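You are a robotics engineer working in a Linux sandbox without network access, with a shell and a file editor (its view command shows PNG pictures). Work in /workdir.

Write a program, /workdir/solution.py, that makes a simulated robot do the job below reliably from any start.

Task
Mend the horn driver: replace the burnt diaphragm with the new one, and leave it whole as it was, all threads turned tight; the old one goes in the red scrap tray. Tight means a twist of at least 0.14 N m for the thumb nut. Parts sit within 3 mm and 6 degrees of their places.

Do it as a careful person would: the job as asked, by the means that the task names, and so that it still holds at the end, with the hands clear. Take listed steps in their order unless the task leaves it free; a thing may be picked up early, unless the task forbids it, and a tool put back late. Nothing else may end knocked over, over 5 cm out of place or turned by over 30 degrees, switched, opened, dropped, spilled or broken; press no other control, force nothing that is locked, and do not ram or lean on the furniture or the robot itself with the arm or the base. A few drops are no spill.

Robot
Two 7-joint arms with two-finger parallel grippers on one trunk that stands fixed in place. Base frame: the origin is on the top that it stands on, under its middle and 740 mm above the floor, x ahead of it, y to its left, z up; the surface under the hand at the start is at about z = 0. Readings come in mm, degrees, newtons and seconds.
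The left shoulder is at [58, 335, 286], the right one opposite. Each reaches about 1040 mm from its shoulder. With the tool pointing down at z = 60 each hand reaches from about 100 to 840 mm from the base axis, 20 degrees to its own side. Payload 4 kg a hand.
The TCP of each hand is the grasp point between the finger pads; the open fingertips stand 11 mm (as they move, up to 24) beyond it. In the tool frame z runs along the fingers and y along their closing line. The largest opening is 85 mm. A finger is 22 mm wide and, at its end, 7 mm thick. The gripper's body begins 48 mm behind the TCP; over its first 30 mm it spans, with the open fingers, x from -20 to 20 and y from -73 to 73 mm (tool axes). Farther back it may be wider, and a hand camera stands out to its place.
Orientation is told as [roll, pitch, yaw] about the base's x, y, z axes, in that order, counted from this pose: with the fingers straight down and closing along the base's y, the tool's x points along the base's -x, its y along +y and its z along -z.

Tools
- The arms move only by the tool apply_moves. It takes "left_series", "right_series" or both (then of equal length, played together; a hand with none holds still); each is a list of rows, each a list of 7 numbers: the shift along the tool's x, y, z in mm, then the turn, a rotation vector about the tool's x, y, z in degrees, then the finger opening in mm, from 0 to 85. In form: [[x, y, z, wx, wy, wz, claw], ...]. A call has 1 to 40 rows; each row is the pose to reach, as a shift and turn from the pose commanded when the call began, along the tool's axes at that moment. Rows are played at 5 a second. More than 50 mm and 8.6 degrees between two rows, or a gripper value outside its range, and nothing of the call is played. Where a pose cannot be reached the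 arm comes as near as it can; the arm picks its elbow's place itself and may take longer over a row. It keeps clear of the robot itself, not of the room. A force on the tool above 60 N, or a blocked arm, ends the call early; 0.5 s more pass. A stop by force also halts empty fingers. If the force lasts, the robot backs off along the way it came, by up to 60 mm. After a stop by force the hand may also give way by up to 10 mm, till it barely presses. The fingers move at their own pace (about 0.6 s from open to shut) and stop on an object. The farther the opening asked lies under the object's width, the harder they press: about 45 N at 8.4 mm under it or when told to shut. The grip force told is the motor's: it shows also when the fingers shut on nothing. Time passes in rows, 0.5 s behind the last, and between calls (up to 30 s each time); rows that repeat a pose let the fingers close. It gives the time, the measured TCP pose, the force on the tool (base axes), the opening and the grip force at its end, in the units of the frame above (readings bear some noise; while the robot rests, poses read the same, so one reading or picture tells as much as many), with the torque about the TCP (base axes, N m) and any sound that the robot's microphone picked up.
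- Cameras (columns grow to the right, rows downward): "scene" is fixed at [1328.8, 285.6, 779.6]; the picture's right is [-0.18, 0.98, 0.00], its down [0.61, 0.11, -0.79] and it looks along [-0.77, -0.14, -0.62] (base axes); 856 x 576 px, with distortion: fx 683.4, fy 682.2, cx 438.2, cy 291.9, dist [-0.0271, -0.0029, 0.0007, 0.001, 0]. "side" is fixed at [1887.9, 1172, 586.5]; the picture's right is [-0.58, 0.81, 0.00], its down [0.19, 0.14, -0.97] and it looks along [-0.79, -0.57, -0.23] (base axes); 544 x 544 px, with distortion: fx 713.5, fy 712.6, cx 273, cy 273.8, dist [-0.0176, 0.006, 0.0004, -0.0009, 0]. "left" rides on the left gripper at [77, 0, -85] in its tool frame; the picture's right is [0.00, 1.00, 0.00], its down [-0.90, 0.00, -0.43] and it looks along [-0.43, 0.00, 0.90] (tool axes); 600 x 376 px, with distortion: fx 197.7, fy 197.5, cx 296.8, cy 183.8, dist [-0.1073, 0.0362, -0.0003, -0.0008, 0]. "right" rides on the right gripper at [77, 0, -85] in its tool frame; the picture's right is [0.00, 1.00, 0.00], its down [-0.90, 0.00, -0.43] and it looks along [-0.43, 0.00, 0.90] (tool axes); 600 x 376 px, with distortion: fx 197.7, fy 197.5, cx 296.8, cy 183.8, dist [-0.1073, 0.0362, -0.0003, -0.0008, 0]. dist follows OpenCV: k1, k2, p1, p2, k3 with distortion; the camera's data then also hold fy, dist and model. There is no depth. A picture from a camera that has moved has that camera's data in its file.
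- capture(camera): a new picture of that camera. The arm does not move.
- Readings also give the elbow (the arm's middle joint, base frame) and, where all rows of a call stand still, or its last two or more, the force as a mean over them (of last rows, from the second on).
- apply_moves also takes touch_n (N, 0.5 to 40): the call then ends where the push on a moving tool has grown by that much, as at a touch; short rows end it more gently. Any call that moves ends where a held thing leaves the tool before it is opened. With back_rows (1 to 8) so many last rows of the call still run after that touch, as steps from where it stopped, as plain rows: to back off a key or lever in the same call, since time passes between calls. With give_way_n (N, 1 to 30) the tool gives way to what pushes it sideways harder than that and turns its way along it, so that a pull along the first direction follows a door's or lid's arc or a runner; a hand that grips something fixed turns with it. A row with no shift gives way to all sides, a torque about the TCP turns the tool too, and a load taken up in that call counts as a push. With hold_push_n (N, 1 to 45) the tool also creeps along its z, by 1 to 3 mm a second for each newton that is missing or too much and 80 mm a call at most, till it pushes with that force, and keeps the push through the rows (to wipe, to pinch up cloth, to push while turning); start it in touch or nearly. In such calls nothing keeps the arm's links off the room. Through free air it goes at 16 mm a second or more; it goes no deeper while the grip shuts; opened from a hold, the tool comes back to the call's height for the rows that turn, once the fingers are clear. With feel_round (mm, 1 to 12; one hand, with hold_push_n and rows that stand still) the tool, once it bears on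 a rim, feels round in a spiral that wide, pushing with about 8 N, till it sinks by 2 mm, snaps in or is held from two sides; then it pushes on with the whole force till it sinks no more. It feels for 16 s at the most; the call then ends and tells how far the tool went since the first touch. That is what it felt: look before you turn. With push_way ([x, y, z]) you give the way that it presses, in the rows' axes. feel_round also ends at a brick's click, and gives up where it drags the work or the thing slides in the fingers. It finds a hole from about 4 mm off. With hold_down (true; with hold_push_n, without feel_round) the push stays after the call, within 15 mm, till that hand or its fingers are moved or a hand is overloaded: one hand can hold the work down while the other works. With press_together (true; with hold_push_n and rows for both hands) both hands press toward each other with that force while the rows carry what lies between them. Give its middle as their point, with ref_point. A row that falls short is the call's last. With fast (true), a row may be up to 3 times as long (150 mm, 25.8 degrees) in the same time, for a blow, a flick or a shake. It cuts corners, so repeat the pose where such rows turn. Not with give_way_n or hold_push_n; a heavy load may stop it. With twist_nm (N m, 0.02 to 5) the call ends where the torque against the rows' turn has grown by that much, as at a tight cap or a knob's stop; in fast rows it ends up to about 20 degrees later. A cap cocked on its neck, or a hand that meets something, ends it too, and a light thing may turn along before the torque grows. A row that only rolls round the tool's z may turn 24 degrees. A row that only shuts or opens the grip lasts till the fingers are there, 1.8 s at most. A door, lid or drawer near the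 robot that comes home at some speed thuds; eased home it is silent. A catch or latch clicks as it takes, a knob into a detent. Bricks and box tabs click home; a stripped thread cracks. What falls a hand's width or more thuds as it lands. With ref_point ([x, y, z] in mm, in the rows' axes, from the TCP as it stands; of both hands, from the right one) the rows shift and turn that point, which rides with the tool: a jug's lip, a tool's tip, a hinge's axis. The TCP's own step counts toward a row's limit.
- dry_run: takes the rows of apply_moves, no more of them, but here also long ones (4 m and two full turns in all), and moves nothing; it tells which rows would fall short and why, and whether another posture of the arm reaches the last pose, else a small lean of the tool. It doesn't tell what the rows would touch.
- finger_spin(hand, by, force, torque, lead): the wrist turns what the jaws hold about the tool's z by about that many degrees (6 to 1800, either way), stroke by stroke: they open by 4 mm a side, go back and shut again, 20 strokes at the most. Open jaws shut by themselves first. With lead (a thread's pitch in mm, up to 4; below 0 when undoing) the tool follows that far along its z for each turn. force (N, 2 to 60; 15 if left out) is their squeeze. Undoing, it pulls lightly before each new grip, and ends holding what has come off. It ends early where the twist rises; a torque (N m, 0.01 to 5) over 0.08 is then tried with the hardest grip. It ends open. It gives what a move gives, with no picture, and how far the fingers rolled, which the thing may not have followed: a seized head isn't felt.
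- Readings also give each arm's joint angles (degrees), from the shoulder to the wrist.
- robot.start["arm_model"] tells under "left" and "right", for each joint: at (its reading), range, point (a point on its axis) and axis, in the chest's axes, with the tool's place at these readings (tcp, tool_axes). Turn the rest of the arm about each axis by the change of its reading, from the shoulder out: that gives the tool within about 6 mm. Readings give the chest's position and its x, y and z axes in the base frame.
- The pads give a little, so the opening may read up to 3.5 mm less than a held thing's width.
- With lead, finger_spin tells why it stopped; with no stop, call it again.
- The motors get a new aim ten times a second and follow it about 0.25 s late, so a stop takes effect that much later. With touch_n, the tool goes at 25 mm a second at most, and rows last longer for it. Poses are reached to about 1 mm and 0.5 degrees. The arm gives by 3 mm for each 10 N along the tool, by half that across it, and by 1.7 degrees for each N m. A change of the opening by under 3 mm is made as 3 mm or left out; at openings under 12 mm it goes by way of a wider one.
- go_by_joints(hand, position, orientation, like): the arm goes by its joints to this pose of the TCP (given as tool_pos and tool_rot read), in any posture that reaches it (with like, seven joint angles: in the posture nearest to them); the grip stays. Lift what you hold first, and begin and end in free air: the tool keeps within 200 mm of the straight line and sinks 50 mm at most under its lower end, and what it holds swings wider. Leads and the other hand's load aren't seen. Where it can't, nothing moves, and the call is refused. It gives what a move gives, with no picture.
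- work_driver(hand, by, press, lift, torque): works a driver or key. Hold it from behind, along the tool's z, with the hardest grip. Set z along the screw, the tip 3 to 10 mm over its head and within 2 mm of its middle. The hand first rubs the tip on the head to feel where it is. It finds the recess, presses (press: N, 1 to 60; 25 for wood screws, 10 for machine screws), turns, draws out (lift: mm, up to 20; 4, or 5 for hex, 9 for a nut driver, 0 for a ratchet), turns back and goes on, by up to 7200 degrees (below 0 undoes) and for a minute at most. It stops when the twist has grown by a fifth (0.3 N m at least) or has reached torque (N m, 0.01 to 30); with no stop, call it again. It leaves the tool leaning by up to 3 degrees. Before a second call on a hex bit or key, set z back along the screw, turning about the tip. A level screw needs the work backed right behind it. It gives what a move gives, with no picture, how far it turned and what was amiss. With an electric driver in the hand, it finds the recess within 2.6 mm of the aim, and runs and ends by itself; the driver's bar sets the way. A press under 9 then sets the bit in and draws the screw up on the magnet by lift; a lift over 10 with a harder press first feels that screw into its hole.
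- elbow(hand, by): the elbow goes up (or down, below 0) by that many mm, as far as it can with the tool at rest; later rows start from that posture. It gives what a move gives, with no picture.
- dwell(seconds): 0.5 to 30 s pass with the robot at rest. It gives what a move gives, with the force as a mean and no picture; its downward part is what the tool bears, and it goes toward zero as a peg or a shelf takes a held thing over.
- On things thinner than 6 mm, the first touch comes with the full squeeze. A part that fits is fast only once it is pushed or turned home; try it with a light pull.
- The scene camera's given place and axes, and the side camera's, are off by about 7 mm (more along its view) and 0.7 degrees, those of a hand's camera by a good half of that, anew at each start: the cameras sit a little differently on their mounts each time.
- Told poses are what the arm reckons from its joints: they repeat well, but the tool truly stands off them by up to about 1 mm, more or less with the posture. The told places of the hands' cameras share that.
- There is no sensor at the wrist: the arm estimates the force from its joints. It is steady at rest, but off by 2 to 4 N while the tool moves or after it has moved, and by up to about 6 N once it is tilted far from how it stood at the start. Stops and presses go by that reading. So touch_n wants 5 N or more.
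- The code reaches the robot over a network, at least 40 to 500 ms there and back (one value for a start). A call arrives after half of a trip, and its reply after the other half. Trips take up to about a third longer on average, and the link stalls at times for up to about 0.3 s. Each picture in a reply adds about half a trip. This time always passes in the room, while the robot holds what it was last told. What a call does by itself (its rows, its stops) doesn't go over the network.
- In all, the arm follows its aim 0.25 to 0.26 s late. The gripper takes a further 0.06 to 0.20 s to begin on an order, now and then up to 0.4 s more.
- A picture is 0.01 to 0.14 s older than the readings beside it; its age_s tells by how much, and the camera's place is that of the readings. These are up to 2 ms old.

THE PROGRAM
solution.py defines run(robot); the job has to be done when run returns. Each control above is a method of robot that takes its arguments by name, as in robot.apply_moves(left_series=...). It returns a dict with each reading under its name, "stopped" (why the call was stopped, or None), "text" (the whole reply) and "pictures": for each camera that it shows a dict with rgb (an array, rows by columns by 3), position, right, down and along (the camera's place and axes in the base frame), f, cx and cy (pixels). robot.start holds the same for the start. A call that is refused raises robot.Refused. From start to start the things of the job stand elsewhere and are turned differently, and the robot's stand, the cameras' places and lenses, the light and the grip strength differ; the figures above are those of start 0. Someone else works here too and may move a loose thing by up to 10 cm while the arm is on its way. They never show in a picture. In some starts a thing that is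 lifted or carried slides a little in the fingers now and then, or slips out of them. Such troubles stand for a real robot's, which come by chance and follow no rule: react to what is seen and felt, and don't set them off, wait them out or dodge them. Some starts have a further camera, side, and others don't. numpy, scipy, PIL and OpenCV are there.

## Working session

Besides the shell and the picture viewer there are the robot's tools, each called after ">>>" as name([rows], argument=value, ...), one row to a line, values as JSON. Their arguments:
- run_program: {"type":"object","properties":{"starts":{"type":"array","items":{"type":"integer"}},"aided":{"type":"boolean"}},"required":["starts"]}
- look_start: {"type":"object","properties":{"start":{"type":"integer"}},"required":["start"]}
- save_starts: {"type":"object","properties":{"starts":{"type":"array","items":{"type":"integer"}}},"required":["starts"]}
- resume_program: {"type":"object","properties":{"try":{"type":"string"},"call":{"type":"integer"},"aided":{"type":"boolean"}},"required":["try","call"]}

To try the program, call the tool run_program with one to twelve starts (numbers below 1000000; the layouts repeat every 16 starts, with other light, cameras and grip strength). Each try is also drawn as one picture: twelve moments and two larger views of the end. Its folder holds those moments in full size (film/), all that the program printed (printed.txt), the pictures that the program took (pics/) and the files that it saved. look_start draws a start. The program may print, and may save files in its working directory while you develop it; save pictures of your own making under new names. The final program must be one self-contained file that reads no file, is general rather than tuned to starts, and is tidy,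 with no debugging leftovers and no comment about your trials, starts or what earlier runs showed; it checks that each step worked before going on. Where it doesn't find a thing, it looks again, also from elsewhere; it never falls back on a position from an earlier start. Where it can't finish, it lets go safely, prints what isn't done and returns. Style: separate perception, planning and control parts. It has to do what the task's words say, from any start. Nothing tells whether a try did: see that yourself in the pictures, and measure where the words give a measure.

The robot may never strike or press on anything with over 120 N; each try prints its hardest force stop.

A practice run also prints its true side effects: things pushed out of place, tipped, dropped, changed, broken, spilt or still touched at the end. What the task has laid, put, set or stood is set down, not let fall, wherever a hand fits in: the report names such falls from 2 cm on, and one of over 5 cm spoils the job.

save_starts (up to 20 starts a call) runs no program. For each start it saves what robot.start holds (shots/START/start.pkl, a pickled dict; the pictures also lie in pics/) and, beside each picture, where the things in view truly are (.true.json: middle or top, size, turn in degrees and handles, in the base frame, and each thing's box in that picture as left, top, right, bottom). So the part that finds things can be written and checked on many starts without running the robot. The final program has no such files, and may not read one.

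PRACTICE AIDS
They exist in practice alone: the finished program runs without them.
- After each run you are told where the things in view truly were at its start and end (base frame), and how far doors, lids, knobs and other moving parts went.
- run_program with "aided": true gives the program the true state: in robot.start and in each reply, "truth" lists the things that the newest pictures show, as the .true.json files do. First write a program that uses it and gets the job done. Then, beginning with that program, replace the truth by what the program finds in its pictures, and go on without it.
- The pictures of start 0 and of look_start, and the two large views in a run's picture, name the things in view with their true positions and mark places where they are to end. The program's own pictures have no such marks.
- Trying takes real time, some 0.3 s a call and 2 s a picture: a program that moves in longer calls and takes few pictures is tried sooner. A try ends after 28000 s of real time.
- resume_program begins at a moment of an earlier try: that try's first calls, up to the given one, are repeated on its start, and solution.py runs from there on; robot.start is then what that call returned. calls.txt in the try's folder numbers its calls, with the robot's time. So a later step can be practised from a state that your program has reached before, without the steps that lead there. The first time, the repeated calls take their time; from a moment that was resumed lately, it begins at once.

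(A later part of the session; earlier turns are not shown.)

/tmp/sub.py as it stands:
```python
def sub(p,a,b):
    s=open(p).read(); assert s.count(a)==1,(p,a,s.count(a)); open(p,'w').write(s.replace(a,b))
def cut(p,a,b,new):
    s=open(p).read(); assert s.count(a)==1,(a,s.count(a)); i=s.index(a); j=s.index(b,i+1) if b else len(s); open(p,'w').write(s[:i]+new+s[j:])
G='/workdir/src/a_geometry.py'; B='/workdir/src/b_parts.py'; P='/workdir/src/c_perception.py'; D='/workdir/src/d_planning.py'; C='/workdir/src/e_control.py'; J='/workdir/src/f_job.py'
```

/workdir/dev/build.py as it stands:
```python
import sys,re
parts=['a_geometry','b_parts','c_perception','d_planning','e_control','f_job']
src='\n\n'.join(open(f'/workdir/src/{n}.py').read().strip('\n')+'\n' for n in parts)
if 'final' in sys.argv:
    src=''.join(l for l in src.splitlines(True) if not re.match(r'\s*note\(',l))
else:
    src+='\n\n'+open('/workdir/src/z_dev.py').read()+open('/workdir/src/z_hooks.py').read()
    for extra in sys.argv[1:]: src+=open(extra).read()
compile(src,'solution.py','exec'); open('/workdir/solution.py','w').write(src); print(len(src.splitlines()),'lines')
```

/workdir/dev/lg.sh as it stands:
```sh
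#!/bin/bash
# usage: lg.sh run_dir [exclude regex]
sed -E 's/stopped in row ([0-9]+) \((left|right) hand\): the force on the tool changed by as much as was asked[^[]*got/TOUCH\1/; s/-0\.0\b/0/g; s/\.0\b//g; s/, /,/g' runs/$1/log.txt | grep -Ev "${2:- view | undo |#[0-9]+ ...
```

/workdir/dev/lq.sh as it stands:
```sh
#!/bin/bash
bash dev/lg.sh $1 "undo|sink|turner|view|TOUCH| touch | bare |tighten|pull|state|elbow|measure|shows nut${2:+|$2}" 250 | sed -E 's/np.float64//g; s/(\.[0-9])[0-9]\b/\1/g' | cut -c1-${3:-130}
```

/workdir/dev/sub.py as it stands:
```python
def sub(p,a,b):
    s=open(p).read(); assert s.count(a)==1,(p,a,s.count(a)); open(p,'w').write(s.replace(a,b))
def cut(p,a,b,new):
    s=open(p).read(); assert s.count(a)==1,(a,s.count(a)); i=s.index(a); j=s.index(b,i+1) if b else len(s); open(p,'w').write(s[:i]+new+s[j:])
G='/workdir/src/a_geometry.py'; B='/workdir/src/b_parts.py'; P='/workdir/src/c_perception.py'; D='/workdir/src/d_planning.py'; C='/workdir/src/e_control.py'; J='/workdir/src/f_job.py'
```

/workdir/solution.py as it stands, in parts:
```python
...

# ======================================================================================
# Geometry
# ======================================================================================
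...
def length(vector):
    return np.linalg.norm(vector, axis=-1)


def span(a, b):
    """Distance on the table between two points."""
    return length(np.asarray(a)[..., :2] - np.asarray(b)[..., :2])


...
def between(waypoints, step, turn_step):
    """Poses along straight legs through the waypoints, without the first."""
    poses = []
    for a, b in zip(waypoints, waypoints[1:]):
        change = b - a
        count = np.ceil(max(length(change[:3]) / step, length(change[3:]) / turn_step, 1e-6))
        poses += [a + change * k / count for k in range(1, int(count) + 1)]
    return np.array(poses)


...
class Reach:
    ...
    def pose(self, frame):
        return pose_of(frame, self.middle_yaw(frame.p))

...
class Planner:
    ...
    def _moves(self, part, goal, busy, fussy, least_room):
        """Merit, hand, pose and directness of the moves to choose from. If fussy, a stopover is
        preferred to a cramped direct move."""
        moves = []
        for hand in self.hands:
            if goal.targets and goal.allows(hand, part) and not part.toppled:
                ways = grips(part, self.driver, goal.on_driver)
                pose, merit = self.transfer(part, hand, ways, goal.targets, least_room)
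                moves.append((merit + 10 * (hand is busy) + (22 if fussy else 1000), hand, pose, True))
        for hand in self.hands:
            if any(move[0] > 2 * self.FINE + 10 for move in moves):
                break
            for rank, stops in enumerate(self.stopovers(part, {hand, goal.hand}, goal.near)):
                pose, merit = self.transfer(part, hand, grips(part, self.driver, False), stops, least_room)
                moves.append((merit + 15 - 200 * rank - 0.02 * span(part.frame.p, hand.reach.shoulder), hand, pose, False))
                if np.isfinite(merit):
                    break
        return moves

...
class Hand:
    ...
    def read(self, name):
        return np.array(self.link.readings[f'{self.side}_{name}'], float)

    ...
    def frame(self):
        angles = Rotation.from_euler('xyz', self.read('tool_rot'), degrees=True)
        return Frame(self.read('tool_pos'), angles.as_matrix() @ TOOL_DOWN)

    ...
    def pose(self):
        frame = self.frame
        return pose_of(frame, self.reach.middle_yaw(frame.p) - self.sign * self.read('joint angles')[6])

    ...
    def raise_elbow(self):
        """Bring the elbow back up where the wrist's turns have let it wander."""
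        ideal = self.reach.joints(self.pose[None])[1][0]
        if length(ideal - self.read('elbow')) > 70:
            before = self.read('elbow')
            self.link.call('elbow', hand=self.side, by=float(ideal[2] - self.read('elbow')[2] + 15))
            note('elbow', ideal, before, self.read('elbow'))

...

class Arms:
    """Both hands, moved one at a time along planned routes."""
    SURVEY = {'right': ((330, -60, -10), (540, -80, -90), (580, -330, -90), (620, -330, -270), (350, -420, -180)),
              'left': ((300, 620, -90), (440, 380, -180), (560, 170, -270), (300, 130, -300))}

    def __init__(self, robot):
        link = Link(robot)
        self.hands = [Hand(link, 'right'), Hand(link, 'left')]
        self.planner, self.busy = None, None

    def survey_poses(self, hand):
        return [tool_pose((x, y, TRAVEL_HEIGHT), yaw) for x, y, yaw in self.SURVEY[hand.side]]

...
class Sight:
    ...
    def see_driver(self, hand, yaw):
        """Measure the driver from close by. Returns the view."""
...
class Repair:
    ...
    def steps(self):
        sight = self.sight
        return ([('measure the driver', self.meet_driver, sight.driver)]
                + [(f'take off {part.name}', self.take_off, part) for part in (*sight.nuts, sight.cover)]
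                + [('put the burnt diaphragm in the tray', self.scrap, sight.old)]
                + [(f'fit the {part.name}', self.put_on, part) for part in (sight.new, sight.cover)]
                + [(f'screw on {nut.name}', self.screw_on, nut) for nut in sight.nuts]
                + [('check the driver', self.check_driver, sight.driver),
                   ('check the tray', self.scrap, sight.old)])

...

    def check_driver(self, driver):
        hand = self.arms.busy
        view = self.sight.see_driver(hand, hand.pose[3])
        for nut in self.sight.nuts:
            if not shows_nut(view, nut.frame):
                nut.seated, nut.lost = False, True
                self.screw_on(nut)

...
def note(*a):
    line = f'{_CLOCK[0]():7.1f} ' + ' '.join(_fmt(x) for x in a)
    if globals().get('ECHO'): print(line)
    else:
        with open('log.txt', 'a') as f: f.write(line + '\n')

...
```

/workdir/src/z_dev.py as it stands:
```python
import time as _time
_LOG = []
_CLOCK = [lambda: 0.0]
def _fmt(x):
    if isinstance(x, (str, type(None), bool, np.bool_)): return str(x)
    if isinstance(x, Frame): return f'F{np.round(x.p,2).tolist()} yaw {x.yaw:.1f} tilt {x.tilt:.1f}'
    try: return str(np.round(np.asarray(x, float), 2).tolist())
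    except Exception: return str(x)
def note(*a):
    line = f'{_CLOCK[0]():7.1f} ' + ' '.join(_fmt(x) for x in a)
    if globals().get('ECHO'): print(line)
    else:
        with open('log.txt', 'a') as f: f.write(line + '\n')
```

```bash
cd /workdir && bash dev/lq.sh 020_start1 "spot|held" 170 | head -150
```

```text
  460.2 straighten [259.8,675.6,379.7,-120.1,0.2,0.0] [-57.6,11.4,3.1,80.2,-0.5,88.1,0.8]
  473 nut [282.2,81.9,0] 0 [282.1,85.0,10.1] 0 0.5 0.4 1.7
  473 nut [294.2,74.6,6.0] 75 [282.1,85.0,10.1] 0 0.9 0.6 2.5
  473 nut [291.7,70.3,10.8] 90 [282.1,85.0,10.1] 0 0.8 0.3 2.0
  473 nut [284.6,84.3,28] 180 [282.1,85.0,10.1] 0 0.6 0.4 1.7
  473 REPOS [285.5,82.3,28.6,-221.5,19.9,22.4] -7.2
  482.6 grasp thumb nut 1 21.1 38.2
  493.1 down thumb nut 1 2.0 [1.5,1.3,1.4]
  495.8 NOW INVERTED
  514.3 straighten [259.6,-676,379.6,-239.9,-0.3,0.1] [-56.9,11.4,4,80.2,-0.5,88.1,0.9]
  518.5 search thumb nut 1 [0.7,0.2,0] [[350,25],[225,-235],[250,220]]
  522.8 search thumb nut 1 [0.7,0.1,0] [[350,25],[205,-245],[255,210]]
  522.8 move thumb nut 1 right 82.8 True [350,25,41,-120.0,0,0] 4
  534.1 nut [348.8,32.4,0] 0 [346.9,28.3,11.0] 0 0.6 0.4 1.8
  534.1 nut [337.8,11.1,6.0] 75 [346.9,28.3,11.0] 0 0.6 0.5 1.7
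  534.1 nut [336.2,12.8,10.8] 90 [346.9,28.3,11.0] 0 0.6 0.4 1.6
  534.1 nut [346.7,27.9,28] 180 [346.9,28.3,11.0] 0 0.8 0.9 2.6
  534.1 move thumb nut 1 left 39.5 False [352.2,37.3,28.5,-120,-27.7,16] 4
  558.1 calibrate [0.4,-0.3,1.4,0.3,-0.4,-0.2,-0.1,-0.0,0.0,0.0] [1,0.9,0.9,0.9,0.9]
  568 nut [349.6,32.3,0] 0 [347.4,28.5,11.0] 0 0.6 0.4 1.8
  568 nut [340.1,10.4,6.0] 75 [347.4,28.5,11.0] 0 0.6 0.4 1.8
  568 nut [339.3,11.6,10.8] 90 [347.4,28.5,11.0] 0 0.6 0.4 1.6
  568 nut [347.1,27.8,28] 180 [347.4,28.5,11.0] 0 0.8 0.9 2.7
  568 move thumb nut 1 left 39.5 False [352.6,37.2,28.5,-120,-27.7,16] 4
  577.1 grasp thumb nut 1 21.1 38.2
  588.7 down thumb nut 1 -0.0 [2.2,0.4,1.6]
  591.5 move thumb nut 1 right -130.3 False [409.6,-155.3,28.1,-300,0,0] 4
  609 nut [398.6,-168.7,0] 0 [402.1,-168.1,10.4] 0 0.5 0.2 1.4
  609 nut [392.7,-179.4,6.0] 75 [402.1,-168.1,10.4] 0 0.8 0.5 2.1
  609 nut [392.1,-181.8,10.8] 90 [402.1,-168.1,10.4] 0 0.7 0.4 2
  609 nut [402.2,-166.5,28] 180 [402.1,-168.1,10.4] 0 0.6 0.3 1.6
  609 move thumb nut 1 left -129.8 False [404.2,-161.6,29.1,-302.7,0,0] 4
  625.7 nut [398.3,-171.0,0] 0 [401.0,-168.7,15.9] 0 0.6 0.3 1.7
  625.7 nut [392.6,-180.0,6.0] 75 [401.0,-168.7,15.9] 0 0.8 0.5 2.1
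  625.7 nut [391.7,-180.5,10.8] 90 [401.0,-168.7,15.9] 0 0.7 0.4 2.0
  625.7 nut [398.0,-168.2,28] 180 [401.0,-168.7,15.9] 0 0.6 0.4 1.7
  625.7 move thumb nut 1 left -126.2 False [405,-162.7,29.1,-305.6,0,0] 4
  634.3 grasp thumb nut 1 21.1 31.3
  647.5 down thumb nut 1 1.2 [1.7,1.3,-0.7]
  650.2 move thumb nut 1 right 34.0 False [355.0,33.8,28.6,-120,-25.9,15] 4
  662.4 nut [350.8,16.7,0] 0 [347.8,20.4,7.4] 0 0.5 0.4 1.6
  662.4 nut [339.3,6.2,6.0] 75 [347.8,20.4,7.4] 0 0.8 0.7 2.4
  662.4 nut [339.4,6.6,10.8] 90 [347.8,20.4,7.4] 0 0.8 0.5 2.2
  662.4 nut [348.1,23.0,28] 180 [347.8,20.4,7.4] 0 0.7 0.5 1.9
  662.4 move thumb nut 1 left 37.2 False [354.7,33.1,28.6,-119.7,-26.0,14.8] 4
  676 nut [351.7,17.6,0] 0 [347.8,20.1,7.0] 0 0.5 0.4 1.6
  676 nut [339.2,6.5,6.0] 75 [347.8,20.1,7.0] 0 0.8 0.7 2.5
  676 nut [339.9,6.6,10.8] 90 [347.8,20.1,7.0] 0 0.8 0.5 2.2
  676 nut [348.3,22.9,28] 180 [347.8,20.1,7.0] 0 0.7 0.5 1.9
  676 move thumb nut 1 left 37.2 False [355.1,33.1,28.6,-120.8,-25.7,15.4] 4
  682.8 grasp thumb nut 1 21.1 30.6
  694.5 down thumb nut 1 0.2 [1.7,2.3,0.5]
  697.1 move thumb nut 1 right 1061.0 True [409.8,-155.1,41,-269.9,0,0] 4
  711.2 nut [409.4,-154.7,0] 0 [409.8,-154.6,21.6] 0 0.8 1 2.8
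  711.2 nut [408.0,-168.4,6.0] 75 [409.8,-154.6,21.6] 0 0.6 0.3 1.6
  711.2 nut [411.9,-168.5,10.8] 90 [409.8,-154.6,21.6] 0 0.6 0.3 1.6
  711.2 nut [412,-150.9,28] 180 [409.8,-154.6,21.6] 0 0.6 0.4 1.6
  711.2 move thumb nut 1 right 1071.6 True [409.4,-154.7,41,-270,0,0] 4
  717.2 grasp thumb nut 1 21.1 31.6
  740.8 fit thumb nut 1 [0.0,0.0,-0.0] [1.5,0,1.3]
  740.8 FITTED thumb nut 1
  751.8 down thumb nut 1 0.1 [0.8,0.5,1.1]
  754.4 move thumb nut 2 right 90.3 True [214.8,145.5,41,0,0,0] 4
  758.2 nut [215.7,145.4,0] 0 [216.2,145.6,20.9] 0 0.8 0.9 2.8
  758.2 nut [202.6,147.2,6.0] 75 [216.2,145.6,20.9] 0 0.6 0.3 1.6
  758.2 nut [202.6,147.0,10.8] 90 [216.2,145.6,20.9] 0 0.6 0.4 1.7
  758.2 nut [220.4,144.8,28] 180 [216.2,145.6,20.9] 0 0.7 0.4 1.9
  758.2 move thumb nut 2 right 90.1 True [215.7,145.4,41,0,0,0] 4
  764 grasp thumb nut 2 21.1 30.9
  768.9 DROP
  784.2 search thumb nut 2 [0.7,0,0.1] [[415,250],[-100,-800],[320,280]]
  788.4 search thumb nut 2 [0.7,0,0.1] [[415,250],[-100,-800],[315,285]]
  788.4 move thumb nut 2 right 80.6 True [415,250,41,-210,0,0] 4
  801.6 nut [415.6,252.3,0] 0 [420.3,250.5,10.2] 0 0.5 0.3 1.6
  801.6 nut [433.0,260.3,6.0] 75 [420.3,250.5,10.2] 0 0.8 0.4 2.1
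  801.6 nut [433.7,261.3,10.8] 90 [420.3,250.5,10.2] 0 0.8 0.5 2.2
  801.6 nut [416.1,251.8,28] 180 [420.3,250.5,10.2] 0 0.6 0.3 1.5
  801.6 move thumb nut 2 left -124.4 False [424.7,250.6,28.1,-220,0,0] 4
  819.9 nut [419.1,251.3,0] 0 [420.9,250.8,9.2] 0 0.5 0.4 1.6
  819.9 nut [431.0,263.0,6.0] 75 [420.9,250.8,9.2] 0 0.8 0.5 2.2
  819.9 nut [432.5,262.6,10.8] 90 [420.9,250.8,9.2] 0 0.8 0.6 2.3
  819.9 nut [418.5,250.4,28] 180 [420.9,250.8,9.2] 0 0.5 0.5 1.6
  819.9 move thumb nut 2 left -123.1 False [422.4,252.9,28.1,-225.9,0,0] 4
  828.3 grasp thumb nut 2 27.5 38.3
  839.9 down thumb nut 2 -0.2 [3.6,0.2,1.4]
  842.5 move thumb nut 2 left 16.5 False [281.0,-54.4,28.6,-330,15,-25.9] 4
  849 nut [290.7,-41.3,0] 0 [295.7,-46.4,1.8] 0 0.4 0.4 1.5
  849 nut [308.5,-37.7,6.0] 75 [295.7,-46.4,1.8] 0 0.7 0.5 2.0
  849 nut [308.2,-37.6,10.8] 90 [295.7,-46.4,1.8] 0 0.7 0.6 2.1
  849 nut [292.8,-45.2,28] 180 [295.7,-46.4,1.8] 0 0.6 0.4 1.6
  849 move thumb nut 2 left 18.3 False [281.1,-55.1,28.6,-327.1,16.2,-25.2] 4
  856.7 grasp thumb nut 2 21.1 31.1
  861.4 TROUBLE the thumb nut 2 slipped out of the fingers
  866.3 search thumb nut 2 [0.7,0.1,0] [[320,-60],[205,-245],[265,195]]
  870.5 search thumb nut 2 [0.7,0.0,0] [[320,-60],[205,-245],[-100,-800]]
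  870.5 move thumb nut 2 right 80.8 True [320,-60,41,-229.6,0,0] 4
  887.4 straighten [259.3,676.3,379.9,-120.2,0.1,0.1] [-56.9,11.6,4.1,80,-0.6,88.4,1.1]
  903 nut [317.5,-62.1,0] 0 [321.8,-59.0,4.7] 0 0.5 0.4 1.6
  903 nut [319.4,-43.4,6.0] 75 [321.8,-59.0,4.7] 0 0.8 0.5 2.1
  903 nut [316.4,-44.5,10.8] 90 [321.8,-59.0,4.7] 0 0.8 0.5 2.2
  903 nut [318.6,-62.1,28] 180 [321.8,-59.0,4.7] 0 0.6 0.5 1.7
  903 move thumb nut 2 left 16.3 False [326.4,-75.2,28.6,-251.9,28.5,9.3] 4
  915.8 nut [321.7,-62.8,0] 0 [322.8,-58.7,5.9] 0 0.5 0.3 1.5
  915.8 nut [320.4,-43.2,6.0] 75 [322.8,-58.7,5.9] 0 0.8 0.5 2.2
  915.8 nut [320.5,-43.3,10.8] 90 [322.8,-58.7,5.9] 0 0.8 0.7 2.5
  915.8 nut [319.9,-61.0,28] 180 [322.8,-58.7,5.9] 0 0.6 0.4 1.8
  915.8 move thumb nut 2 left 18.6 False [325.5,-75.2,28.6,-261.0,29.6,4.6] 4
  923.5 grasp thumb nut 2 21.1 31.8
  925.5 TROUBLE apply_moves was refused: row 2 steps farther than a row can; nothing moved
  927.3 TROUBLE apply_moves was refused: row 2 steps farther than a row can; nothing moved
  929.2 TROUBLE apply_moves was refused: row 2 steps farther than a row can; nothing moved
  931.1 TROUBLE apply_moves was refused: row 2 steps farther than a row can; nothing moved
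  933.1 TROUBLE apply_moves was refused: row 2 steps farther than a row can; nothing moved
  933.1 move thumb nut 3 left 91.5 True [260.2,25.2,41,-255,0,0] 4
  937.8 nut [261,25.4,0] 0 [260.8,25.9,21.6] 0 0.8 0.9 2.7
  937.8 nut [264.6,11.7,6.0] 75 [260.8,25.9,21.6] 0 0.6 0.3 1.6
  937.8 nut [261.6,10.8,10.8] 90 [260.8,25.9,21.6] 0 0.6 0.3 1.7
  937.8 nut [261.1,29.3,28] 180 [260.8,25.9,21.6] 0 0.7 0.4 1.9
  937.8 move thumb nut 3 left 91.6 True [261,25.4,41,-255,0,0] 4
  943.8 grasp thumb nut 3 22.1 32.4
  949.2 DROP
  953.6 search thumb nut 3 [0.7,0,0] [[265,365],[-100,-800],[270,285]]
  962.3 search thumb nut 3 [0.7,0,0] [[265,365],[-100,-800],[280,200]]
  962.3 move thumb nut 3 right 61.3 False [265,365,39.3,-240,0,0] 4
  989 nut [264.1,375.0,0] 0 [262.5,372.6,8.9] 0 0.5 0.2 1.5
  989 nut [272.7,385.6,6.0] 75 [262.5,372.6,8.9] 0 0.8 0.6 2.2
  989 nut [272.3,387.3,10.8] 90 [262.5,372.6,8.9] 0 0.8 0.5 2.1
  989 nut [259.3,371.0,28] 180 [262.5,372.6,8.9] 0 0.6 0.5 1.8
  989 move thumb nut 3 right -2.7 False [256.3,365.8,28.3,50.4,11.5,-9.5] 4
 1013.4 grasp thumb nut 3 21.1 38.2
 1029.4 down thumb nut 3 -0.6 [2.7,-0.6,2.6]
 1032 move thumb nut 3 left 1054.4 True [545.5,130.2,41,-75.0,0,0] 4
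 1045.8 nut [545.7,130,0] 0 [545.8,130.1,22.3] 0 0.9 0.8 2.8
 1045.8 nut [541.4,142.2,6.0] 75 [545.8,130.1,22.3] 0 0.6 0.3 1.5
 1045.8 nut [536.2,139.5,10.8] 90 [545.8,130.1,22.3] 0 0.6 0.4 1.6
 1045.8 nut [548.7,125.9,28] 180 [545.8,130.1,22.3] 0 0.5 0.4 1.6
 1045.8 move thumb nut 3 left 1065.3 True [545.7,130,41,-75,0,0] 4
 1052 grasp thumb nut 3 22.1 38.6
 1064.7 fit thumb nut 3 [0.1,0.2,0.1] [1.7,0,1.9]
 1064.7 FITTED thumb nut 3
 1073.8 down thumb nut 3 0.6 [1.7,1.2,1.7]
```

```bash
cd /workdir && cat > /tmp/e1.py <<'EOF'
exec(open('/workdir/dev/sub.py').read())
sub(G, """        count = np.ceil(max(length(change[:3]) / step, length(change[3:]) / turn_step, 1e-6))
""", """        count = np.ceil(max(length(change[:3]) / step, (abs(change[3]) + length(change[4:])) / turn_step, 1e-6))
""")
s = open(J).read()
i, j = s.index('class Arms:'), s.index('# ======================================================================================\n# The job: looking')
arms = s[i:j].rstrip('\n') + '\n'
open(J, 'w').write(s[j:])
open(C, 'a').write('\n\n' + arms) if 'class Arms' not in open(C).read() else None
t = open(C).read().replace('\n\n\n\nclass Arms', '\n\n\nclass Arms'); open(C, 'w').write(t)
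sub(C, """            before = self.read('elbow')
""", "")
sub(C, "note('elbow', ideal, before, self.read('elbow'))", "note('elbow', ideal, self.read('elbow'))")
EOF
python3 /tmp/e1.py
cat > dev/lint.py <<'EOF'
import ast, sys, re, collections
src = open('/workdir/solution.py').read(); tree = ast.parse(src)
for n, l in enumerate(src.splitlines(), 1):
    if len(l) > 120: print('long', n, len(l), l.strip()[:70])
    if l != l.rstrip(): print('trailing', n)
if '\n\n\n\n' in src: print('3 blank lines at', src[:src.index('\n\n\n\n')].count('\n'))
loads = collections.Counter()
for n in ast.walk(tree):
    if isinstance(n, ast.Name) and isinstance(n.ctx, ast.Load): loads[n.id] += 1
    if isinstance(n, ast.Attribute) and isinstance(n.ctx, ast.Load): loads[n.attr] += 1
for n in ast.walk(tree):
    if isinstance(n, (ast.FunctionDef, ast.ClassDef)) and not loads[n.name] and not n.name.startswith('__'): print('unused def', n.name)
    if isinstance(n, ast.alias) and not loads[(n.asname or n.name)]: print('unused import', n.name)
    if isinstance(n, ast.Attribute) and isinstance(n.ctx, ast.Store) and not loads[n.attr]: print('unused attr', n.attr, n.lineno)
    if isinstance(n, ast.Name) and isinstance(n.ctx, ast.Store) and not loads[n.id] and n.id != '_': print('unused name', n.id, n.lineno)
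    if isinstance(n, ast.FunctionDef):
        used = {m.id for m in ast.walk(n) if isinstance(m, ast.Name) and isinstance(m.ctx, ast.Load)}
        for m in ast.walk(n):
            if isinstance(m, ast.Name) and isinstance(m.ctx, ast.Store) and m.id not in used and m.id != '_': print('unused local', n.name, m.id, m.lineno)
        for a in n.args.args:
            if a.arg not in used and a.arg != 'self': print('unused arg', n.name, a.arg)
import builtins
defined = set(dir(builtins))
for n in ast.walk(tree):
    if isinstance(n, (ast.FunctionDef, ast.ClassDef)): defined.add(n.name)
    if isinstance(n, ast.alias): defined.add(n.asname or n.name)
    if isinstance(n, ast.Name) and isinstance(n.ctx, ast.Store): defined.add(n.id)
    if isinstance(n, ast.arg): defined.add(n.arg)
    if isinstance(n, ast.ExceptHandler) and n.name: defined.add(n.name)
for n in ast.walk(tree):
    if isinstance(n, ast.Name) and n.id not in defined: print('undefined', n.id, n.lineno)
EOF
python3 dev/build.py final && python3 dev/lint.py
```

```text
2103 lines
long 1148 123 moves.append((merit + 15 - 200 * rank - 0.02 * span(part.frame.p, hand
3 blank lines at 1470
unused def run
unused arg edges eye
unused arg check_driver driver
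```

```bash
cd /workdir && cat > /tmp/e2.py <<'EOF'
exec(open('/workdir/dev/sub.py').read())
sub(D, """                moves.append((merit + 15 - 200 * rank - 0.02 * span(part.frame.p, hand.reach.shoulder), hand, pose, False))
""", """                merit += 15 - 200 * rank - 0.02 * span(part.frame.p, hand.reach.shoulder)
                moves.append((merit, hand, pose, False))
""")
sub(J, """    def check_driver(self, driver):
        hand = self.arms.busy
        view = self.sight.see_driver(hand, hand.pose[3])
        for nut in self.sight.nuts:
""", """    def check_nuts(self, nuts):
        hand = self.arms.busy
        view = self.sight.see_driver(hand, hand.pose[3])
        for nut in nuts:
""")
sub(J, "('check the driver', self.check_driver, sight.driver)", "('check the thumb nuts', self.check_nuts, sight.nuts)")
EOF
python3 /tmp/e2.py; python3 dev/build.py final >/dev/null; sed -n 1462,1478p solution.py
```

```text
                                 torque=float(torque), lead=PITCH)
        self.claw = self.opening
        return 'twist' in (stopped or '')

    def regrip(self, angle, rise, kind):
        """Open a little, roll back by an angle, follow the thread by rise and shut again."""
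        wide, opening = kind.width + 9, kind.width - self.SQUEEZE
        steps = np.linspace(0, angle, int(np.ceil(abs(angle) / self.ROW_ROLL)) + 1)
        rows = [[0, 0, 0, 0, 0, step, wide] for step in steps]
        self.claw = opening
        return self.play(rows + [[0, 0, -rise, 0, 0, angle, claw] for claw in (wide, opening)])



class Arms:
    """Both hands, moved one at a time along planned routes."""
    SURVEY = {'right': ((330, -60, -10), (540, -80, -90), (580, -330, -90), (620, -330, -270), (350, -420, -180)),
```

```bash
cd /workdir && python3 - <<'EOF'
import re
p='src/e_control.py'; t=open(p).read(); t=re.sub(r'\n{4,}','\n\n\n',t); open(p,'w').write(t)
EOF
python3 dev/build.py final && python3 dev/lint.py; python3 dev/build.py
```

```text
2103 lines
unused def run
unused arg edges eye
2221 lines
```

>>> run_program(starts=[17,26,29,31,16,18,20,27,28,30,19,21], aided=true)

```text
start 17: the program ran to its end; ended at 1158 s after 375 calls; force stops 0; side effects: none; picture: runs/021_start17/film.png
truly, at the start (base frame, mm): horn driver middle [294.0, 242.0, 34.0], turned 108.0 degrees; new diaphragm middle [721.0, -423.0, 27.0], turned 4.0 degrees; driver back cover middle [294.0, 242.0, 62.0], turned 108.0 degrees; thumb nut middle [254.0, 230.0, 71.0], turned 108.0 degrees; thumb nut middle [325.0, 214.0, 71.0], turned 108.0 degrees; thumb nut middle [303.0, 284.0, 71.0], turned 108.0 degrees; red scrap tray top [700.0, -285.0, 15.0], turned -179.0 degrees; horn driver leaflet middle [656.0, -33.0, 133.0], turned -2.0 degrees
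truly, at the end (base frame, mm): horn driver middle [294.0, 242.0, 34.0], turned 107.0 degrees; new diaphragm middle [294.0, 242.0, 59.0], turned 109.0 degrees; driver back cover middle [294.0, 243.0, 61.0], turned 107.0 degrees; thumb nut middle [254.0, 230.0, 71.0], turned -117.0 degrees; thumb nut middle [325.0, 214.0, 71.0], turned 180.0 degrees; thumb nut middle [303.0, 283.0, 71.0], turned -67.0 degrees; burnt diaphragm middle [701.0, -285.0, 23.0], turned 107.0 degrees; red scrap tray top [700.0, -285.0, 15.0], turned -179.0 degrees
The horn driver is mended.
t 1158.3

start 26: the program ran to its end; ended at 1433 s after 419 calls; force stops 0; side effects: none; picture: runs/021_start26/film.png
truly, at the start (base frame, mm): horn driver middle [265.0, 325.0, 34.0], turned 153.0 degrees; new diaphragm middle [693.0, -412.0, 27.0], turned -2.0 degrees; driver back cover middle [265.0, 325.0, 62.0], turned 153.0 degrees; thumb nut middle [246.0, 288.0, 71.0], turned 153.0 degrees; thumb nut middle [306.0, 328.0, 71.0], turned 153.0 degrees; thumb nut middle [241.0, 360.0, 71.0], turned 153.0 degrees; red scrap tray top [742.0, -291.0, 15.0], turned -41.0 degrees; horn driver leaflet middle [665.0, -43.0, 133.0], turned 8.0 degrees
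truly, at the end (base frame, mm): horn driver middle [265.0, 326.0, 34.0], turned 153.0 degrees; new diaphragm middle [264.0, 326.0, 59.0], turned 153.0 degrees; driver back cover middle [265.0, 326.0, 61.0], turned 154.0 degrees; thumb nut middle [246.0, 288.0, 71.0], turned 103.0 degrees; thumb nut middle [307.0, 328.0, 71.0], turned 85.0 degrees; thumb nut middle [242.0, 361.0, 71.0], turned -113.0 degrees; burnt diaphragm middle [743.0, -291.0, 23.0], turned 155.0 degrees; red scrap tray top [743.0, -291.0, 15.0], turned -41.0 degrees
the thumb nut 2 slipped out of the fingers; trying again
the thumb nut 2 slipped out of the fingers; trying again
The horn driver is mended.
t 1433.2

start 29: the program ran to its end; ended at 1258 s after 456 calls; force stops 0; side effects: none; picture: runs/021_start29/film.png
truly, at the start (base frame, mm): horn driver middle [421.0, 351.0, 34.0], turned 122.0 degrees; new diaphragm middle [691.0, -216.0, 27.0], turned -1.0 degrees; driver back cover middle [421.0, 351.0, 62.0], turned 122.0 degrees; thumb nut middle [385.0, 329.0, 71.0], turned 122.0 degrees; thumb nut middle [458.0, 331.0, 71.0], turned 122.0 degrees; thumb nut middle [419.0, 393.0, 71.0], turned 122.0 degrees; red scrap tray top [813.0, -107.0, 15.0], turned -1.0 degrees; horn driver leaflet middle [515.0, 139.0, 133.0], turned -5.0 degrees; horn driver work board middle [532.0, -154.0, 10.0], turned -1.0 degrees; teal tour t-shirt middle [634.0, 449.0, 41.0], its own corners (two of the hem, then the upper outer ends) [[590.0, 313.0, 2.0], [616.0, 449.0, 1.0], [711.0, 363.0, 3.0], [555.0, 379.0, 1.0]], the middle of its top edge [643.0, 588.0, 9.0], 13% lying open
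truly, at the end (base frame, mm): horn driver middle [420.0, 349.0, 34.0], turned 123.0 degrees; new diaphragm middle [420.0, 349.0, 59.0], turned 123.0 degrees; driver back cover middle [420.0, 349.0, 61.0], turned 124.0 degrees; thumb nut middle [385.0, 326.0, 71.0], turned -179.0 degrees; thumb nut middle [458.0, 330.0, 71.0], turned -175.0 degrees; thumb nut middle [418.0, 391.0, 71.0], turned 55.0 degrees; burnt diaphragm middle [806.0, -97.0, 23.0], turned -76.0 degrees; red scrap tray top [812.0, -104.0, 15.0], turned -1.0 degrees
the thumb nut 3 slipped out of the fingers; trying again
The horn driver is mended.
t 1257.5

start 31: the program ran to its end; ended at 1212 s after 413 calls; force stops 0; side effects: none; picture: runs/021_start31/film.png
truly, at the start (base frame, mm): horn driver middle [405.0, 415.0, 34.0], turned 149.0 degrees; new diaphragm middle [710.0, -243.0, 27.0], turned -5.0 degrees; driver back cover middle [405.0, 415.0, 62.0], turned 149.0 degrees; thumb nut middle [383.0, 379.0, 71.0], turned 149.0 degrees; thumb nut middle [447.0, 415.0, 71.0], turned 149.0 degrees; thumb nut middle [384.0, 452.0, 71.0], turned 149.0 degrees; red scrap tray top [747.0, -96.0, 15.0], turned -42.0 degrees; horn driver leaflet middle [594.0, 146.0, 133.0], turned 4.0 degrees; horn driver work board middle [556.0, -169.0, 10.0], turned -5.0 degrees; teal tour t-shirt middle [734.0, 449.0, 41.0], its own corners (two of the hem, then the upper outer ends) [[690.0, 313.0, 2.0], [716.0, 449.0, 1.0], [811.0, 363.0, 3.0], [655.0, 379.0, 1.0]], the middle of its top edge [743.0, 588.0, 9.0], 13% lying open
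truly, at the end (base frame, mm): horn driver middle [404.0, 416.0, 34.0], turned 149.0 degrees; new diaphragm middle [404.0, 416.0, 59.0], turned 149.0 degrees; driver back cover middle [404.0, 417.0, 61.0], turned 149.0 degrees; thumb nut middle [383.0, 380.0, 71.0], turned -146.0 degrees; thumb nut middle [446.0, 415.0, 71.0], turned -112.0 degrees; thumb nut middle [384.0, 452.0, 71.0], turned -128.0 degrees; burnt diaphragm middle [746.0, -96.0, 23.0], turned -161.0 degrees; red scrap tray top [747.0, -96.0, 15.0], turned -42.0 degrees
The horn driver is mended.
t 1211.6

start 16: the program ran to its end; ended at 1205 s after 408 calls; force stops 0; side effects: none; picture: runs/021_start16/film.png
truly, at the start (base frame, mm): horn driver middle [362.0, 375.0, 34.0], turned 144.0 degrees; new diaphragm middle [733.0, -318.0, 27.0], turned -1.0 degrees; driver back cover middle [362.0, 375.0, 62.0], turned 144.0 degrees; thumb nut middle [337.0, 341.0, 71.0], turned 144.0 degrees; thumb nut middle [404.0, 370.0, 71.0], turned 144.0 degrees; thumb nut middle [345.0, 413.0, 71.0], turned 144.0 degrees; red scrap tray top [766.0, -183.0, 15.0], turned -2.0 degrees; horn driver leaflet middle [606.0, 76.0, 133.0], turned 4.0 degrees
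truly, at the end (base frame, mm): horn driver middle [361.0, 374.0, 34.0], turned 142.0 degrees; new diaphragm middle [360.0, 374.0, 59.0], turned 143.0 degrees; driver back cover middle [362.0, 374.0, 61.0], turned 143.0 degrees; thumb nut middle [335.0, 341.0, 71.0], turned -156.0 degrees; thumb nut middle [403.0, 369.0, 71.0], turned -103.0 degrees; thumb nut middle [345.0, 413.0, 71.0], turned -79.0 degrees; burnt diaphragm middle [766.0, -184.0, 23.0], turned 150.0 degrees; red scrap tray top [766.0, -183.0, 15.0], turned -2.0 degrees
The horn driver is mended.
t 1204.9

start 18: the program ran to its end; ended at 1250 s after 447 calls; force stops 0; side effects: none; picture: runs/021_start18/film.png
truly, at the start (base frame, mm): horn driver middle [333.0, 396.0, 34.0], turned 174.0 degrees; new diaphragm middle [696.0, -240.0, 27.0], turned -3.0 degrees; driver back cover middle [333.0, 396.0, 62.0], turned 174.0 degrees; thumb nut middle [328.0, 354.0, 71.0], turned 174.0 degrees; thumb nut middle [371.0, 413.0, 71.0], turned 174.0 degrees; thumb nut middle [299.0, 421.0, 71.0], turned 174.0 degrees; red scrap tray top [677.0, -115.0, 15.0], turned -62.0 degrees; horn driver leaflet middle [532.0, 141.0, 133.0], turned 7.0 degrees; horn driver work board middle [539.0, -172.0, 10.0], turned -3.0 degrees; teal tour t-shirt middle [584.0, 449.0, 41.0], its own corners (two of the hem, then the upper outer ends) [[540.0, 313.0, 2.0], [566.0, 449.0, 1.0], [661.0, 363.0, 3.0], [505.0, 379.0, 1.0]], the middle of its top edge [593.0, 588.0, 9.0], 13% lying open; scrap tray middle [677.0, -115.0, 24.0], turned -62.0 degrees
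truly, at the end (base frame, mm): horn driver middle [332.0, 398.0, 34.0], turned 173.0 degrees; new diaphragm middle [332.0, 398.0, 59.0], turned 174.0 degrees; driver back cover middle [332.0, 398.0, 61.0], turned 173.0 degrees; thumb nut middle [327.0, 356.0, 71.0], turned -96.0 degrees; thumb nut middle [370.0, 414.0, 71.0], turned -109.0 degrees; thumb nut middle [298.0, 423.0, 71.0], turned -83.0 degrees; burnt diaphragm middle [678.0, -115.0, 23.0], turned 88.0 degrees; red scrap tray top [677.0, -115.0, 15.0], turned -62.0 degrees
the views of the burnt diaphragm do not agree; trying again
the cover slipped out of the fingers; trying again
The horn driver is mended.
t 1250.3

start 20: the program ran to its end; ended at 1190 s after 401 calls; force stops 0; side effects: none; picture: runs/021_start20/film.png
truly, at the start (base frame, mm): horn driver middle [243.0, 252.0, 34.0], turned -178.0 degrees; new diaphragm middle [718.0, -367.0, 27.0], turned 0.0 degrees; driver back cover middle [243.0, 252.0, 62.0], turned -178.0 degrees; thumb nut middle [245.0, 210.0, 71.0], turned -178.0 degrees; thumb nut middle [279.0, 275.0, 71.0], turned -178.0 degrees; thumb nut middle [206.0, 272.0, 71.0], turned -178.0 degrees; red scrap tray top [838.0, -258.0, 15.0], turned 0.0 degrees; teal tour t-shirt middle [734.0, 349.0, 41.0], its own corners (two of the hem, then the upper outer ends) [[690.0, 213.0, 2.0], [716.0, 349.0, 1.0], [811.0, 263.0, 3.0], [655.0, 279.0, 1.0]], the middle of its top edge [743.0, 488.0, 9.0], 13% lying open; horn driver leaflet middle [642.0, 18.0, 133.0], turned -9.0 degrees
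truly, at the end (base frame, mm): horn driver middle [243.0, 252.0, 34.0], turned -178.0 degrees; new diaphragm middle [244.0, 252.0, 59.0], turned -177.0 degrees; driver back cover middle [243.0, 252.0, 61.0], turned -179.0 degrees; thumb nut middle [245.0, 210.0, 71.0], turned -57.0 degrees; thumb nut middle [279.0, 275.0, 71.0], turned -49.0 degrees; thumb nut middle [206.0, 272.0, 71.0], turned -146.0 degrees; burnt diaphragm middle [839.0, -259.0, 23.0], turned 74.0 degrees; red scrap tray top [838.0, -258.0, 15.0], turned 0.0 degrees
The horn driver is mended.
t 1190.3

start 27: the program ran to its end; ended at 1320 s after 439 calls; force stops 0; side effects: none; picture: runs/021_start27/film.png
truly, at the start (base frame, mm): horn driver middle [497.0, 366.0, 34.0], turned -169.0 degrees; new diaphragm middle [803.0, -250.0, 27.0], turned -1.0 degrees; driver back cover middle [497.0, 366.0, 62.0], turned -169.0 degrees; thumb nut middle [505.0, 325.0, 71.0], turned -169.0 degrees; thumb nut middle [529.0, 393.0, 71.0], turned -169.0 degrees; thumb nut middle [457.0, 380.0, 71.0], turned -169.0 degrees; red scrap tray top [737.0, -83.0, 15.0], turned -77.0 degrees; horn driver leaflet middle [586.0, 129.0, 133.0], turned 5.0 degrees; teal tour t-shirt middle [734.0, 449.0, 41.0], its own corners (two of the hem, then the upper outer ends) [[690.0, 313.0, 2.0], [716.0, 449.0, 1.0], [811.0, 363.0, 3.0], [655.0, 379.0, 1.0]], the middle of its top edge [743.0, 588.0, 9.0], 13% lying open
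truly, at the end (base frame, mm): horn driver middle [497.0, 366.0, 34.0], turned -169.0 degrees; new diaphragm middle [497.0, 366.0, 59.0], turned -169.0 degrees; driver back cover middle [497.0, 365.0, 61.0], turned -169.0 degrees; thumb nut middle [504.0, 324.0, 71.0], turned -89.0 degrees; thumb nut middle [528.0, 393.0, 71.0], turned 113.0 degrees; thumb nut middle [457.0, 380.0, 71.0], turned -59.0 degrees; burnt diaphragm middle [736.0, -82.0, 23.0], turned 177.0 degrees; red scrap tray top [737.0, -83.0, 15.0], turned -77.0 degrees
The horn driver is mended.
t 1320.1

start 28: the program did not end by itself; ended at 520 s after 201 calls; force stops 0; side effects: w dome old is still touched; picture: runs/021_start28/film.png
truly, at the start (base frame, mm): horn driver middle [220.0, 518.0, 34.0], turned -166.0 degrees; new diaphragm middle [681.0, -272.0, 27.0], turned 1.0 degrees; driver back cover middle [220.0, 518.0, 62.0], turned -166.0 degrees; thumb nut middle [230.0, 477.0, 71.0], turned -166.0 degrees; thumb nut middle [251.0, 547.0, 71.0], turned -166.0 degrees; thumb nut middle [180.0, 530.0, 71.0], turned -166.0 degrees; red scrap tray top [645.0, -148.0, 15.0], turned 149.0 degrees; horn driver leaflet middle [481.0, 141.0, 133.0], turned 8.0 degrees; teal tour t-shirt middle [584.0, 449.0, 41.0], its own corners (two of the hem, then the upper outer ends) [[540.0, 313.0, 2.0], [566.0, 449.0, 1.0], [661.0, 363.0, 3.0], [505.0, 379.0, 1.0]], the middle of its top edge [593.0, 588.0, 9.0], 13% lying open; horn driver work board middle [520.0, -214.0, 10.0], turned 1.0 degrees; scrap tray middle [645.0, -148.0, 24.0], turned 149.0 degrees
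truly, at the end (base frame, mm): horn driver middle [221.0, 518.0, 34.0], turned -166.0 degrees; new diaphragm middle [681.0, -272.0, 27.0], turned 1.0 degrees; driver back cover middle [380.0, 537.0, 10.0], turned 119.0 degrees; thumb nut middle [304.0, 430.0, 14.0], turned -36.0 degrees; thumb nut middle [380.0, 415.0, 14.0], turned -73.0 degrees; thumb nut middle [395.0, 325.0, 14.0], turned -84.0 degrees; burnt diaphragm middle [304.0, 326.0, 37.0], turned -150.0 degrees; red scrap tray top [645.0, -148.0, 15.0], turned 149.0 degrees; horn driver leaflet middle [481.0, 141.0, 133.0], turned 8.0 degrees; teal tour t-shirt middle [584.0, 449.0, 41.0], its own corners (two of the hem, then the upper outer ends) [[540.0, 313.0, 2.0], [566.0, 449.0, 1.0], [661.0, 363.0, 3.0], [505.0, 379.0, 1.0]], the middle of its top edge [593.0, 588.0, 9.0], 13% lying open

start 30: the program ran to its end; ended at 1156 s after 421 calls; force stops 0; side effects: none; picture: runs/021_start30/film.png
truly, at the start (base frame, mm): horn driver middle [463.0, 270.0, 34.0], turned -127.0 degrees; new diaphragm middle [798.0, -512.0, 27.0], turned -3.0 degrees; driver back cover middle [463.0, 270.0, 62.0], turned -127.0 degrees; thumb nut middle [496.0, 245.0, 71.0], turned -127.0 degrees; thumb nut middle [468.0, 312.0, 71.0], turned -127.0 degrees; thumb nut middle [424.0, 254.0, 71.0], turned -127.0 degrees; red scrap tray top [706.0, -334.0, 15.0], turned -78.0 degrees; horn driver leaflet middle [627.0, -60.0, 133.0], turned -3.0 degrees; teal tour t-shirt middle [684.0, 199.0, 41.0], its own corners (two of the hem, then the upper outer ends) [[640.0, 63.0, 2.0], [666.0, 199.0, 1.0], [761.0, 113.0, 3.0], [605.0, 129.0, 1.0]], the middle of its top edge [693.0,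 338.0, 9.0], 13% lying open
truly, at the end (base frame, mm): horn driver middle [463.0, 271.0, 34.0], turned -127.0 degrees; new diaphragm middle [463.0, 270.0, 59.0], turned -127.0 degrees; driver back cover middle [464.0, 271.0, 61.0], turned -128.0 degrees; thumb nut middle [497.0, 245.0, 71.0], turned -26.0 degrees; thumb nut middle [469.0, 312.0, 71.0], turned -26.0 degrees; thumb nut middle [425.0, 255.0, 71.0], turned -42.0 degrees; burnt diaphragm middle [706.0, -332.0, 23.0], turned -157.0 degrees; red scrap tray top [706.0, -334.0, 15.0], turned -78.0 degrees
the thumb nut 1 slipped out of the fingers; trying again
The horn driver is mended.
t 1155.8

start 19: the program ran to its end; ended at 1358 s after 432 calls; force stops 0; side effects: none; picture: runs/021_start19/film.png
truly, at the start (base frame, mm): horn driver middle [357.0, 266.0, 34.0], turned -91.0 degrees; new diaphragm middle [718.0, -448.0, 27.0], turned 0.0 degrees; driver back cover middle [357.0, 266.0, 62.0], turned -91.0 degrees; thumb nut middle [399.0, 265.0, 71.0], turned -91.0 degrees; thumb nut middle [337.0, 302.0, 71.0], turned -91.0 degrees; thumb nut middle [335.0, 230.0, 71.0], turned -91.0 degrees; red scrap tray top [643.0, -272.0, 15.0], turned 89.0 degrees; horn driver leaflet middle [632.0, -100.0, 133.0], turned 0.0 degrees
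truly, at the end (base frame, mm): horn driver middle [357.0, 265.0, 34.0], turned -92.0 degrees; new diaphragm middle [357.0, 264.0, 59.0], turned -93.0 degrees; driver back cover middle [358.0, 264.0, 61.0], turned -92.0 degrees; thumb nut middle [399.0, 263.0, 71.0], turned -123.0 degrees; thumb nut middle [337.0, 302.0, 71.0], turned -98.0 degrees; thumb nut middle [335.0, 229.0, 71.0], turned -177.0 degrees; burnt diaphragm middle [643.0, -272.0, 23.0], turned -62.0 degrees; red scrap tray top [643.0, -272.0, 15.0], turned 89.0 degrees
the thumb nut 1 slipped out of the fingers; trying again
The horn driver is mended.
t 1357.5

start 21: the program ran to its end; ended at 1256 s after 419 calls; force stops 0; side effects: none; picture: runs/021_start21/film.png
truly, at the start (base frame, mm): horn driver middle [407.0, 407.0, 34.0], turned 129.0 degrees; new diaphragm middle [677.0, -261.0, 27.0], turned 2.0 degrees; driver back cover middle [407.0, 407.0, 62.0], turned 129.0 degrees; thumb nut middle [374.0, 380.0, 71.0], turned 129.0 degrees; thumb nut middle [446.0, 392.0, 71.0], turned 129.0 degrees; thumb nut middle [400.0, 448.0, 71.0], turned 129.0 degrees; red scrap tray top [637.0, -89.0, 15.0], turned -81.0 degrees; horn driver leaflet middle [540.0, 119.0, 133.0], turned -5.0 degrees; scrap tray middle [637.0, -89.0, 24.0], turned -81.0 degrees; horn driver work board middle [515.0, -207.0, 10.0], turned 2.0 degrees; teal tour t-shirt middle [684.0, 449.0, 41.0], its own corners (two of the hem, then the upper outer ends) [[640.0, 313.0, 2.0], [666.0, 449.0, 1.0], [761.0, 363.0, 3.0], [605.0, 379.0, 1.0]], the middle of its top edge [693.0, 588.0, 9.0], 13% lying open
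truly, at the end (base frame, mm): horn driver middle [407.0, 407.0, 34.0], turned 130.0 degrees; new diaphragm middle [406.0, 407.0, 59.0], turned 130.0 degrees; driver back cover middle [407.0, 407.0, 61.0], turned 130.0 degrees; thumb nut middle [374.0, 380.0, 71.0], turned -151.0 degrees; thumb nut middle [446.0, 392.0, 71.0], turned -134.0 degrees; thumb nut middle [399.0, 448.0, 71.0], turned -76.0 degrees; burnt diaphragm middle [637.0, -90.0, 23.0], turned 54.0 degrees; red scrap tray top [637.0, -89.0, 15.0], turned -81.0 degrees
The horn driver is mended.
t 1256.2
```

```bash
cd /workdir; ls -la runs/021_start28 | head -30; tail -25 runs/021_start28/log.txt | cut -c1-220; tail -5 runs/021_start28/calls.txt | cut -c1-300; cat runs/021_start28/printed.txt | tail
```

```text
total 33144
drwxr-xr-x  4 agent agent    4096 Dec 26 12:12 .
drwxr-xr-x 63 agent agent    4096 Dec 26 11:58 ..
-rw-r--r--  1 agent agent    4510 Jan  1  1970 calls.txt
drwxr-xr-x  2 agent agent    4096 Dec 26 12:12 film
-rw-r--r--  1 agent agent 1577842 Jan  1  1970 film.png
-rw-r--r--  1 agent agent   22763 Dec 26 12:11 log.txt
drwxr-xr-x  2 agent agent    4096 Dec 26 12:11 pics
-rw-r--r--  1 agent agent       0 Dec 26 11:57 printed.txt
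-rw-r--r--  1 agent agent  107573 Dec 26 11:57 solution.py
-rw-r--r--  1 agent agent 5364331 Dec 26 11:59 state0.pkl
-rw-r--r--  1 agent agent 5364648 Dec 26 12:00 state1.pkl
-rw-r--r--  1 agent agent 5364910 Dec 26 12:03 state2.pkl
-rw-r--r--  1 agent agent 5364933 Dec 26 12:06 state3.pkl
-rw-r--r--  1 agent agent 5364921 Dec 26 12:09 state4.pkl
-rw-r--r--  1 agent agent 5365136 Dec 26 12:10 state5.pkl
  471.9 held diaphragm [0.31, -0.02, 26.5] [-0.68, 0.44, -0.09] [-0.0, -0.42, 0.17] 1.0
  471.9 bare [305.0, 325.0, -0.0] 0.0
  478.2    #180 apply_moves stopped in row 10 (left hand): the force on the tool changed by as much as was asked; the commanded pose now lies on the row's line, as far along as the tool got stopped in row 10 (left hand):
  478.2 touch stopped in row 10 (left hand): the force on the tool changed by as much as was asked; the commanded pose now lies on the row's line, as far along as the tool got -0.01 [1.1, 0.9, 1.9]
  478.2 down burnt diaphragm -0.01 [1.1, 0.9, 1.9]
  481.1 move burnt diaphragm right 1069.81 True [305.26, 325.42, 26.5, -180.0, -0.0, -0.0] 4.0
  491.6    #185 view 28 right [261.0, 329.0, 160.0, -186.0] j3 -46.0 horn driv [221, 518, 34] -166; new diaph [681, -272, 27] 1; driver ba [380, 537, 10] 119; thumb nut [304, 430, 14] -36; thumb nut [380, 415, 14] -73; t
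  491.6 measure diaphragm [303.84, 330.05, -1.05] -150.35 0.75 -147.0 0.96
  493.8    #187 view 29 right [262.0, 346.0, 65.0, -200.0] j3 -44.0 horn driv [221, 518, 34] -166; new diaph [681, -272, 27] 1; driver ba [380, 537, 10] 119; thumb nut [304, 430, 14] -36; thumb nut [380, 415, 14] -73; th
  493.8 measure diaphragm [304.04, 329.41, -0.2] -150.32 0.73 -147.35 0.95
  497.6    #189 view 30 right [289.0, 288.0, 65.0, -110.0] j3 -56.0 horn driv [221, 518, 34] -166; new diaph [681, -272, 27] 1; driver ba [380, 537, 10] 119; thumb nut [304, 430, 14] -36; thumb nut [380, 415, 14] -73; th
  497.6 measure diaphragm [301.0, 325.74, 0.25] -150.08 0.72 -145.32 0.9
  501.8    #191 view 31 right [345.0, 317.0, 64.0, -11.0] j3 -63.0 horn driv [221, 518, 34] -166; new diaph [681, -272, 27] 1; driver ba [380, 537, 10] 119; thumb nut [304, 430, 14] -36; thumb nut [380, 415, 14] -73; thu
  501.8 measure diaphragm [305.41, 322.32, -0.5] -150.56 0.85 -149.08 0.87
  503.6    #193 view 32 right [305.0, 322.0, 65.0, -10.0] j3 -66.0 horn driv [221, 518, 34] -166; new diaph [681, -272, 27] 1; driver ba [380, 537, 10] 119; thumb nut [304, 430, 14] -36; thumb nut [380, 415, 14] -73; thu
  503.6 measure diaphragm [305.34, 321.96, 0.05] -150.22 0.79 -151.56 0.98
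  503.6 calibrate [2.18, 1.68, 0.16, -0.48, -0.27, -0.6, 0.59, -0.02, 0.03, 0.58] [0.96, 0.95, 0.86, 0.89, 0.98]
  509.5    #195 view 33 right [254.0, 326.0, 87.0, -180.0] j3 -48.0 horn driv [221, 518, 34] -166; new diaph [681, -272, 27] 1; driver ba [380, 537, 10] 119; thumb nut [304, 430, 14] -36; thumb nut [380, 415, 14] -73; th
  509.5 spot burnt diaphragm [305.01, 326.37, -1.0] 0.79
  511.5    #197 view 34 right [306.0, 327.0, 60.0, -180.0] j3 -47.0 horn driv [221, 518, 34] -166; new diaph [681, -272, 27] 1; driver ba [380, 537, 10] 119; thumb nut [304, 430, 14] -36; thumb nut [380, 415, 14] -73; th
  511.5 disc diaphragm 0.0 [304.46, 325.93, -0.04] -150.47 0.38 -146.78 0.98
  511.5 shine 34.16 33.6
  511.5 move burnt diaphragm right 1080.99 True [304.47, 325.88, 26.5, -180.34, 0.0, 0.0] 4.0
  515.8 sink [-0.53, -0.12, -0.0]
  517.7 grasp burnt diaphragm 49.7 32.1
197 511.6 s capture
198 513.3 s apply_moves
199 515.8 s apply_moves
200 517.7 s apply_moves
201 519.8 s apply_moves
```

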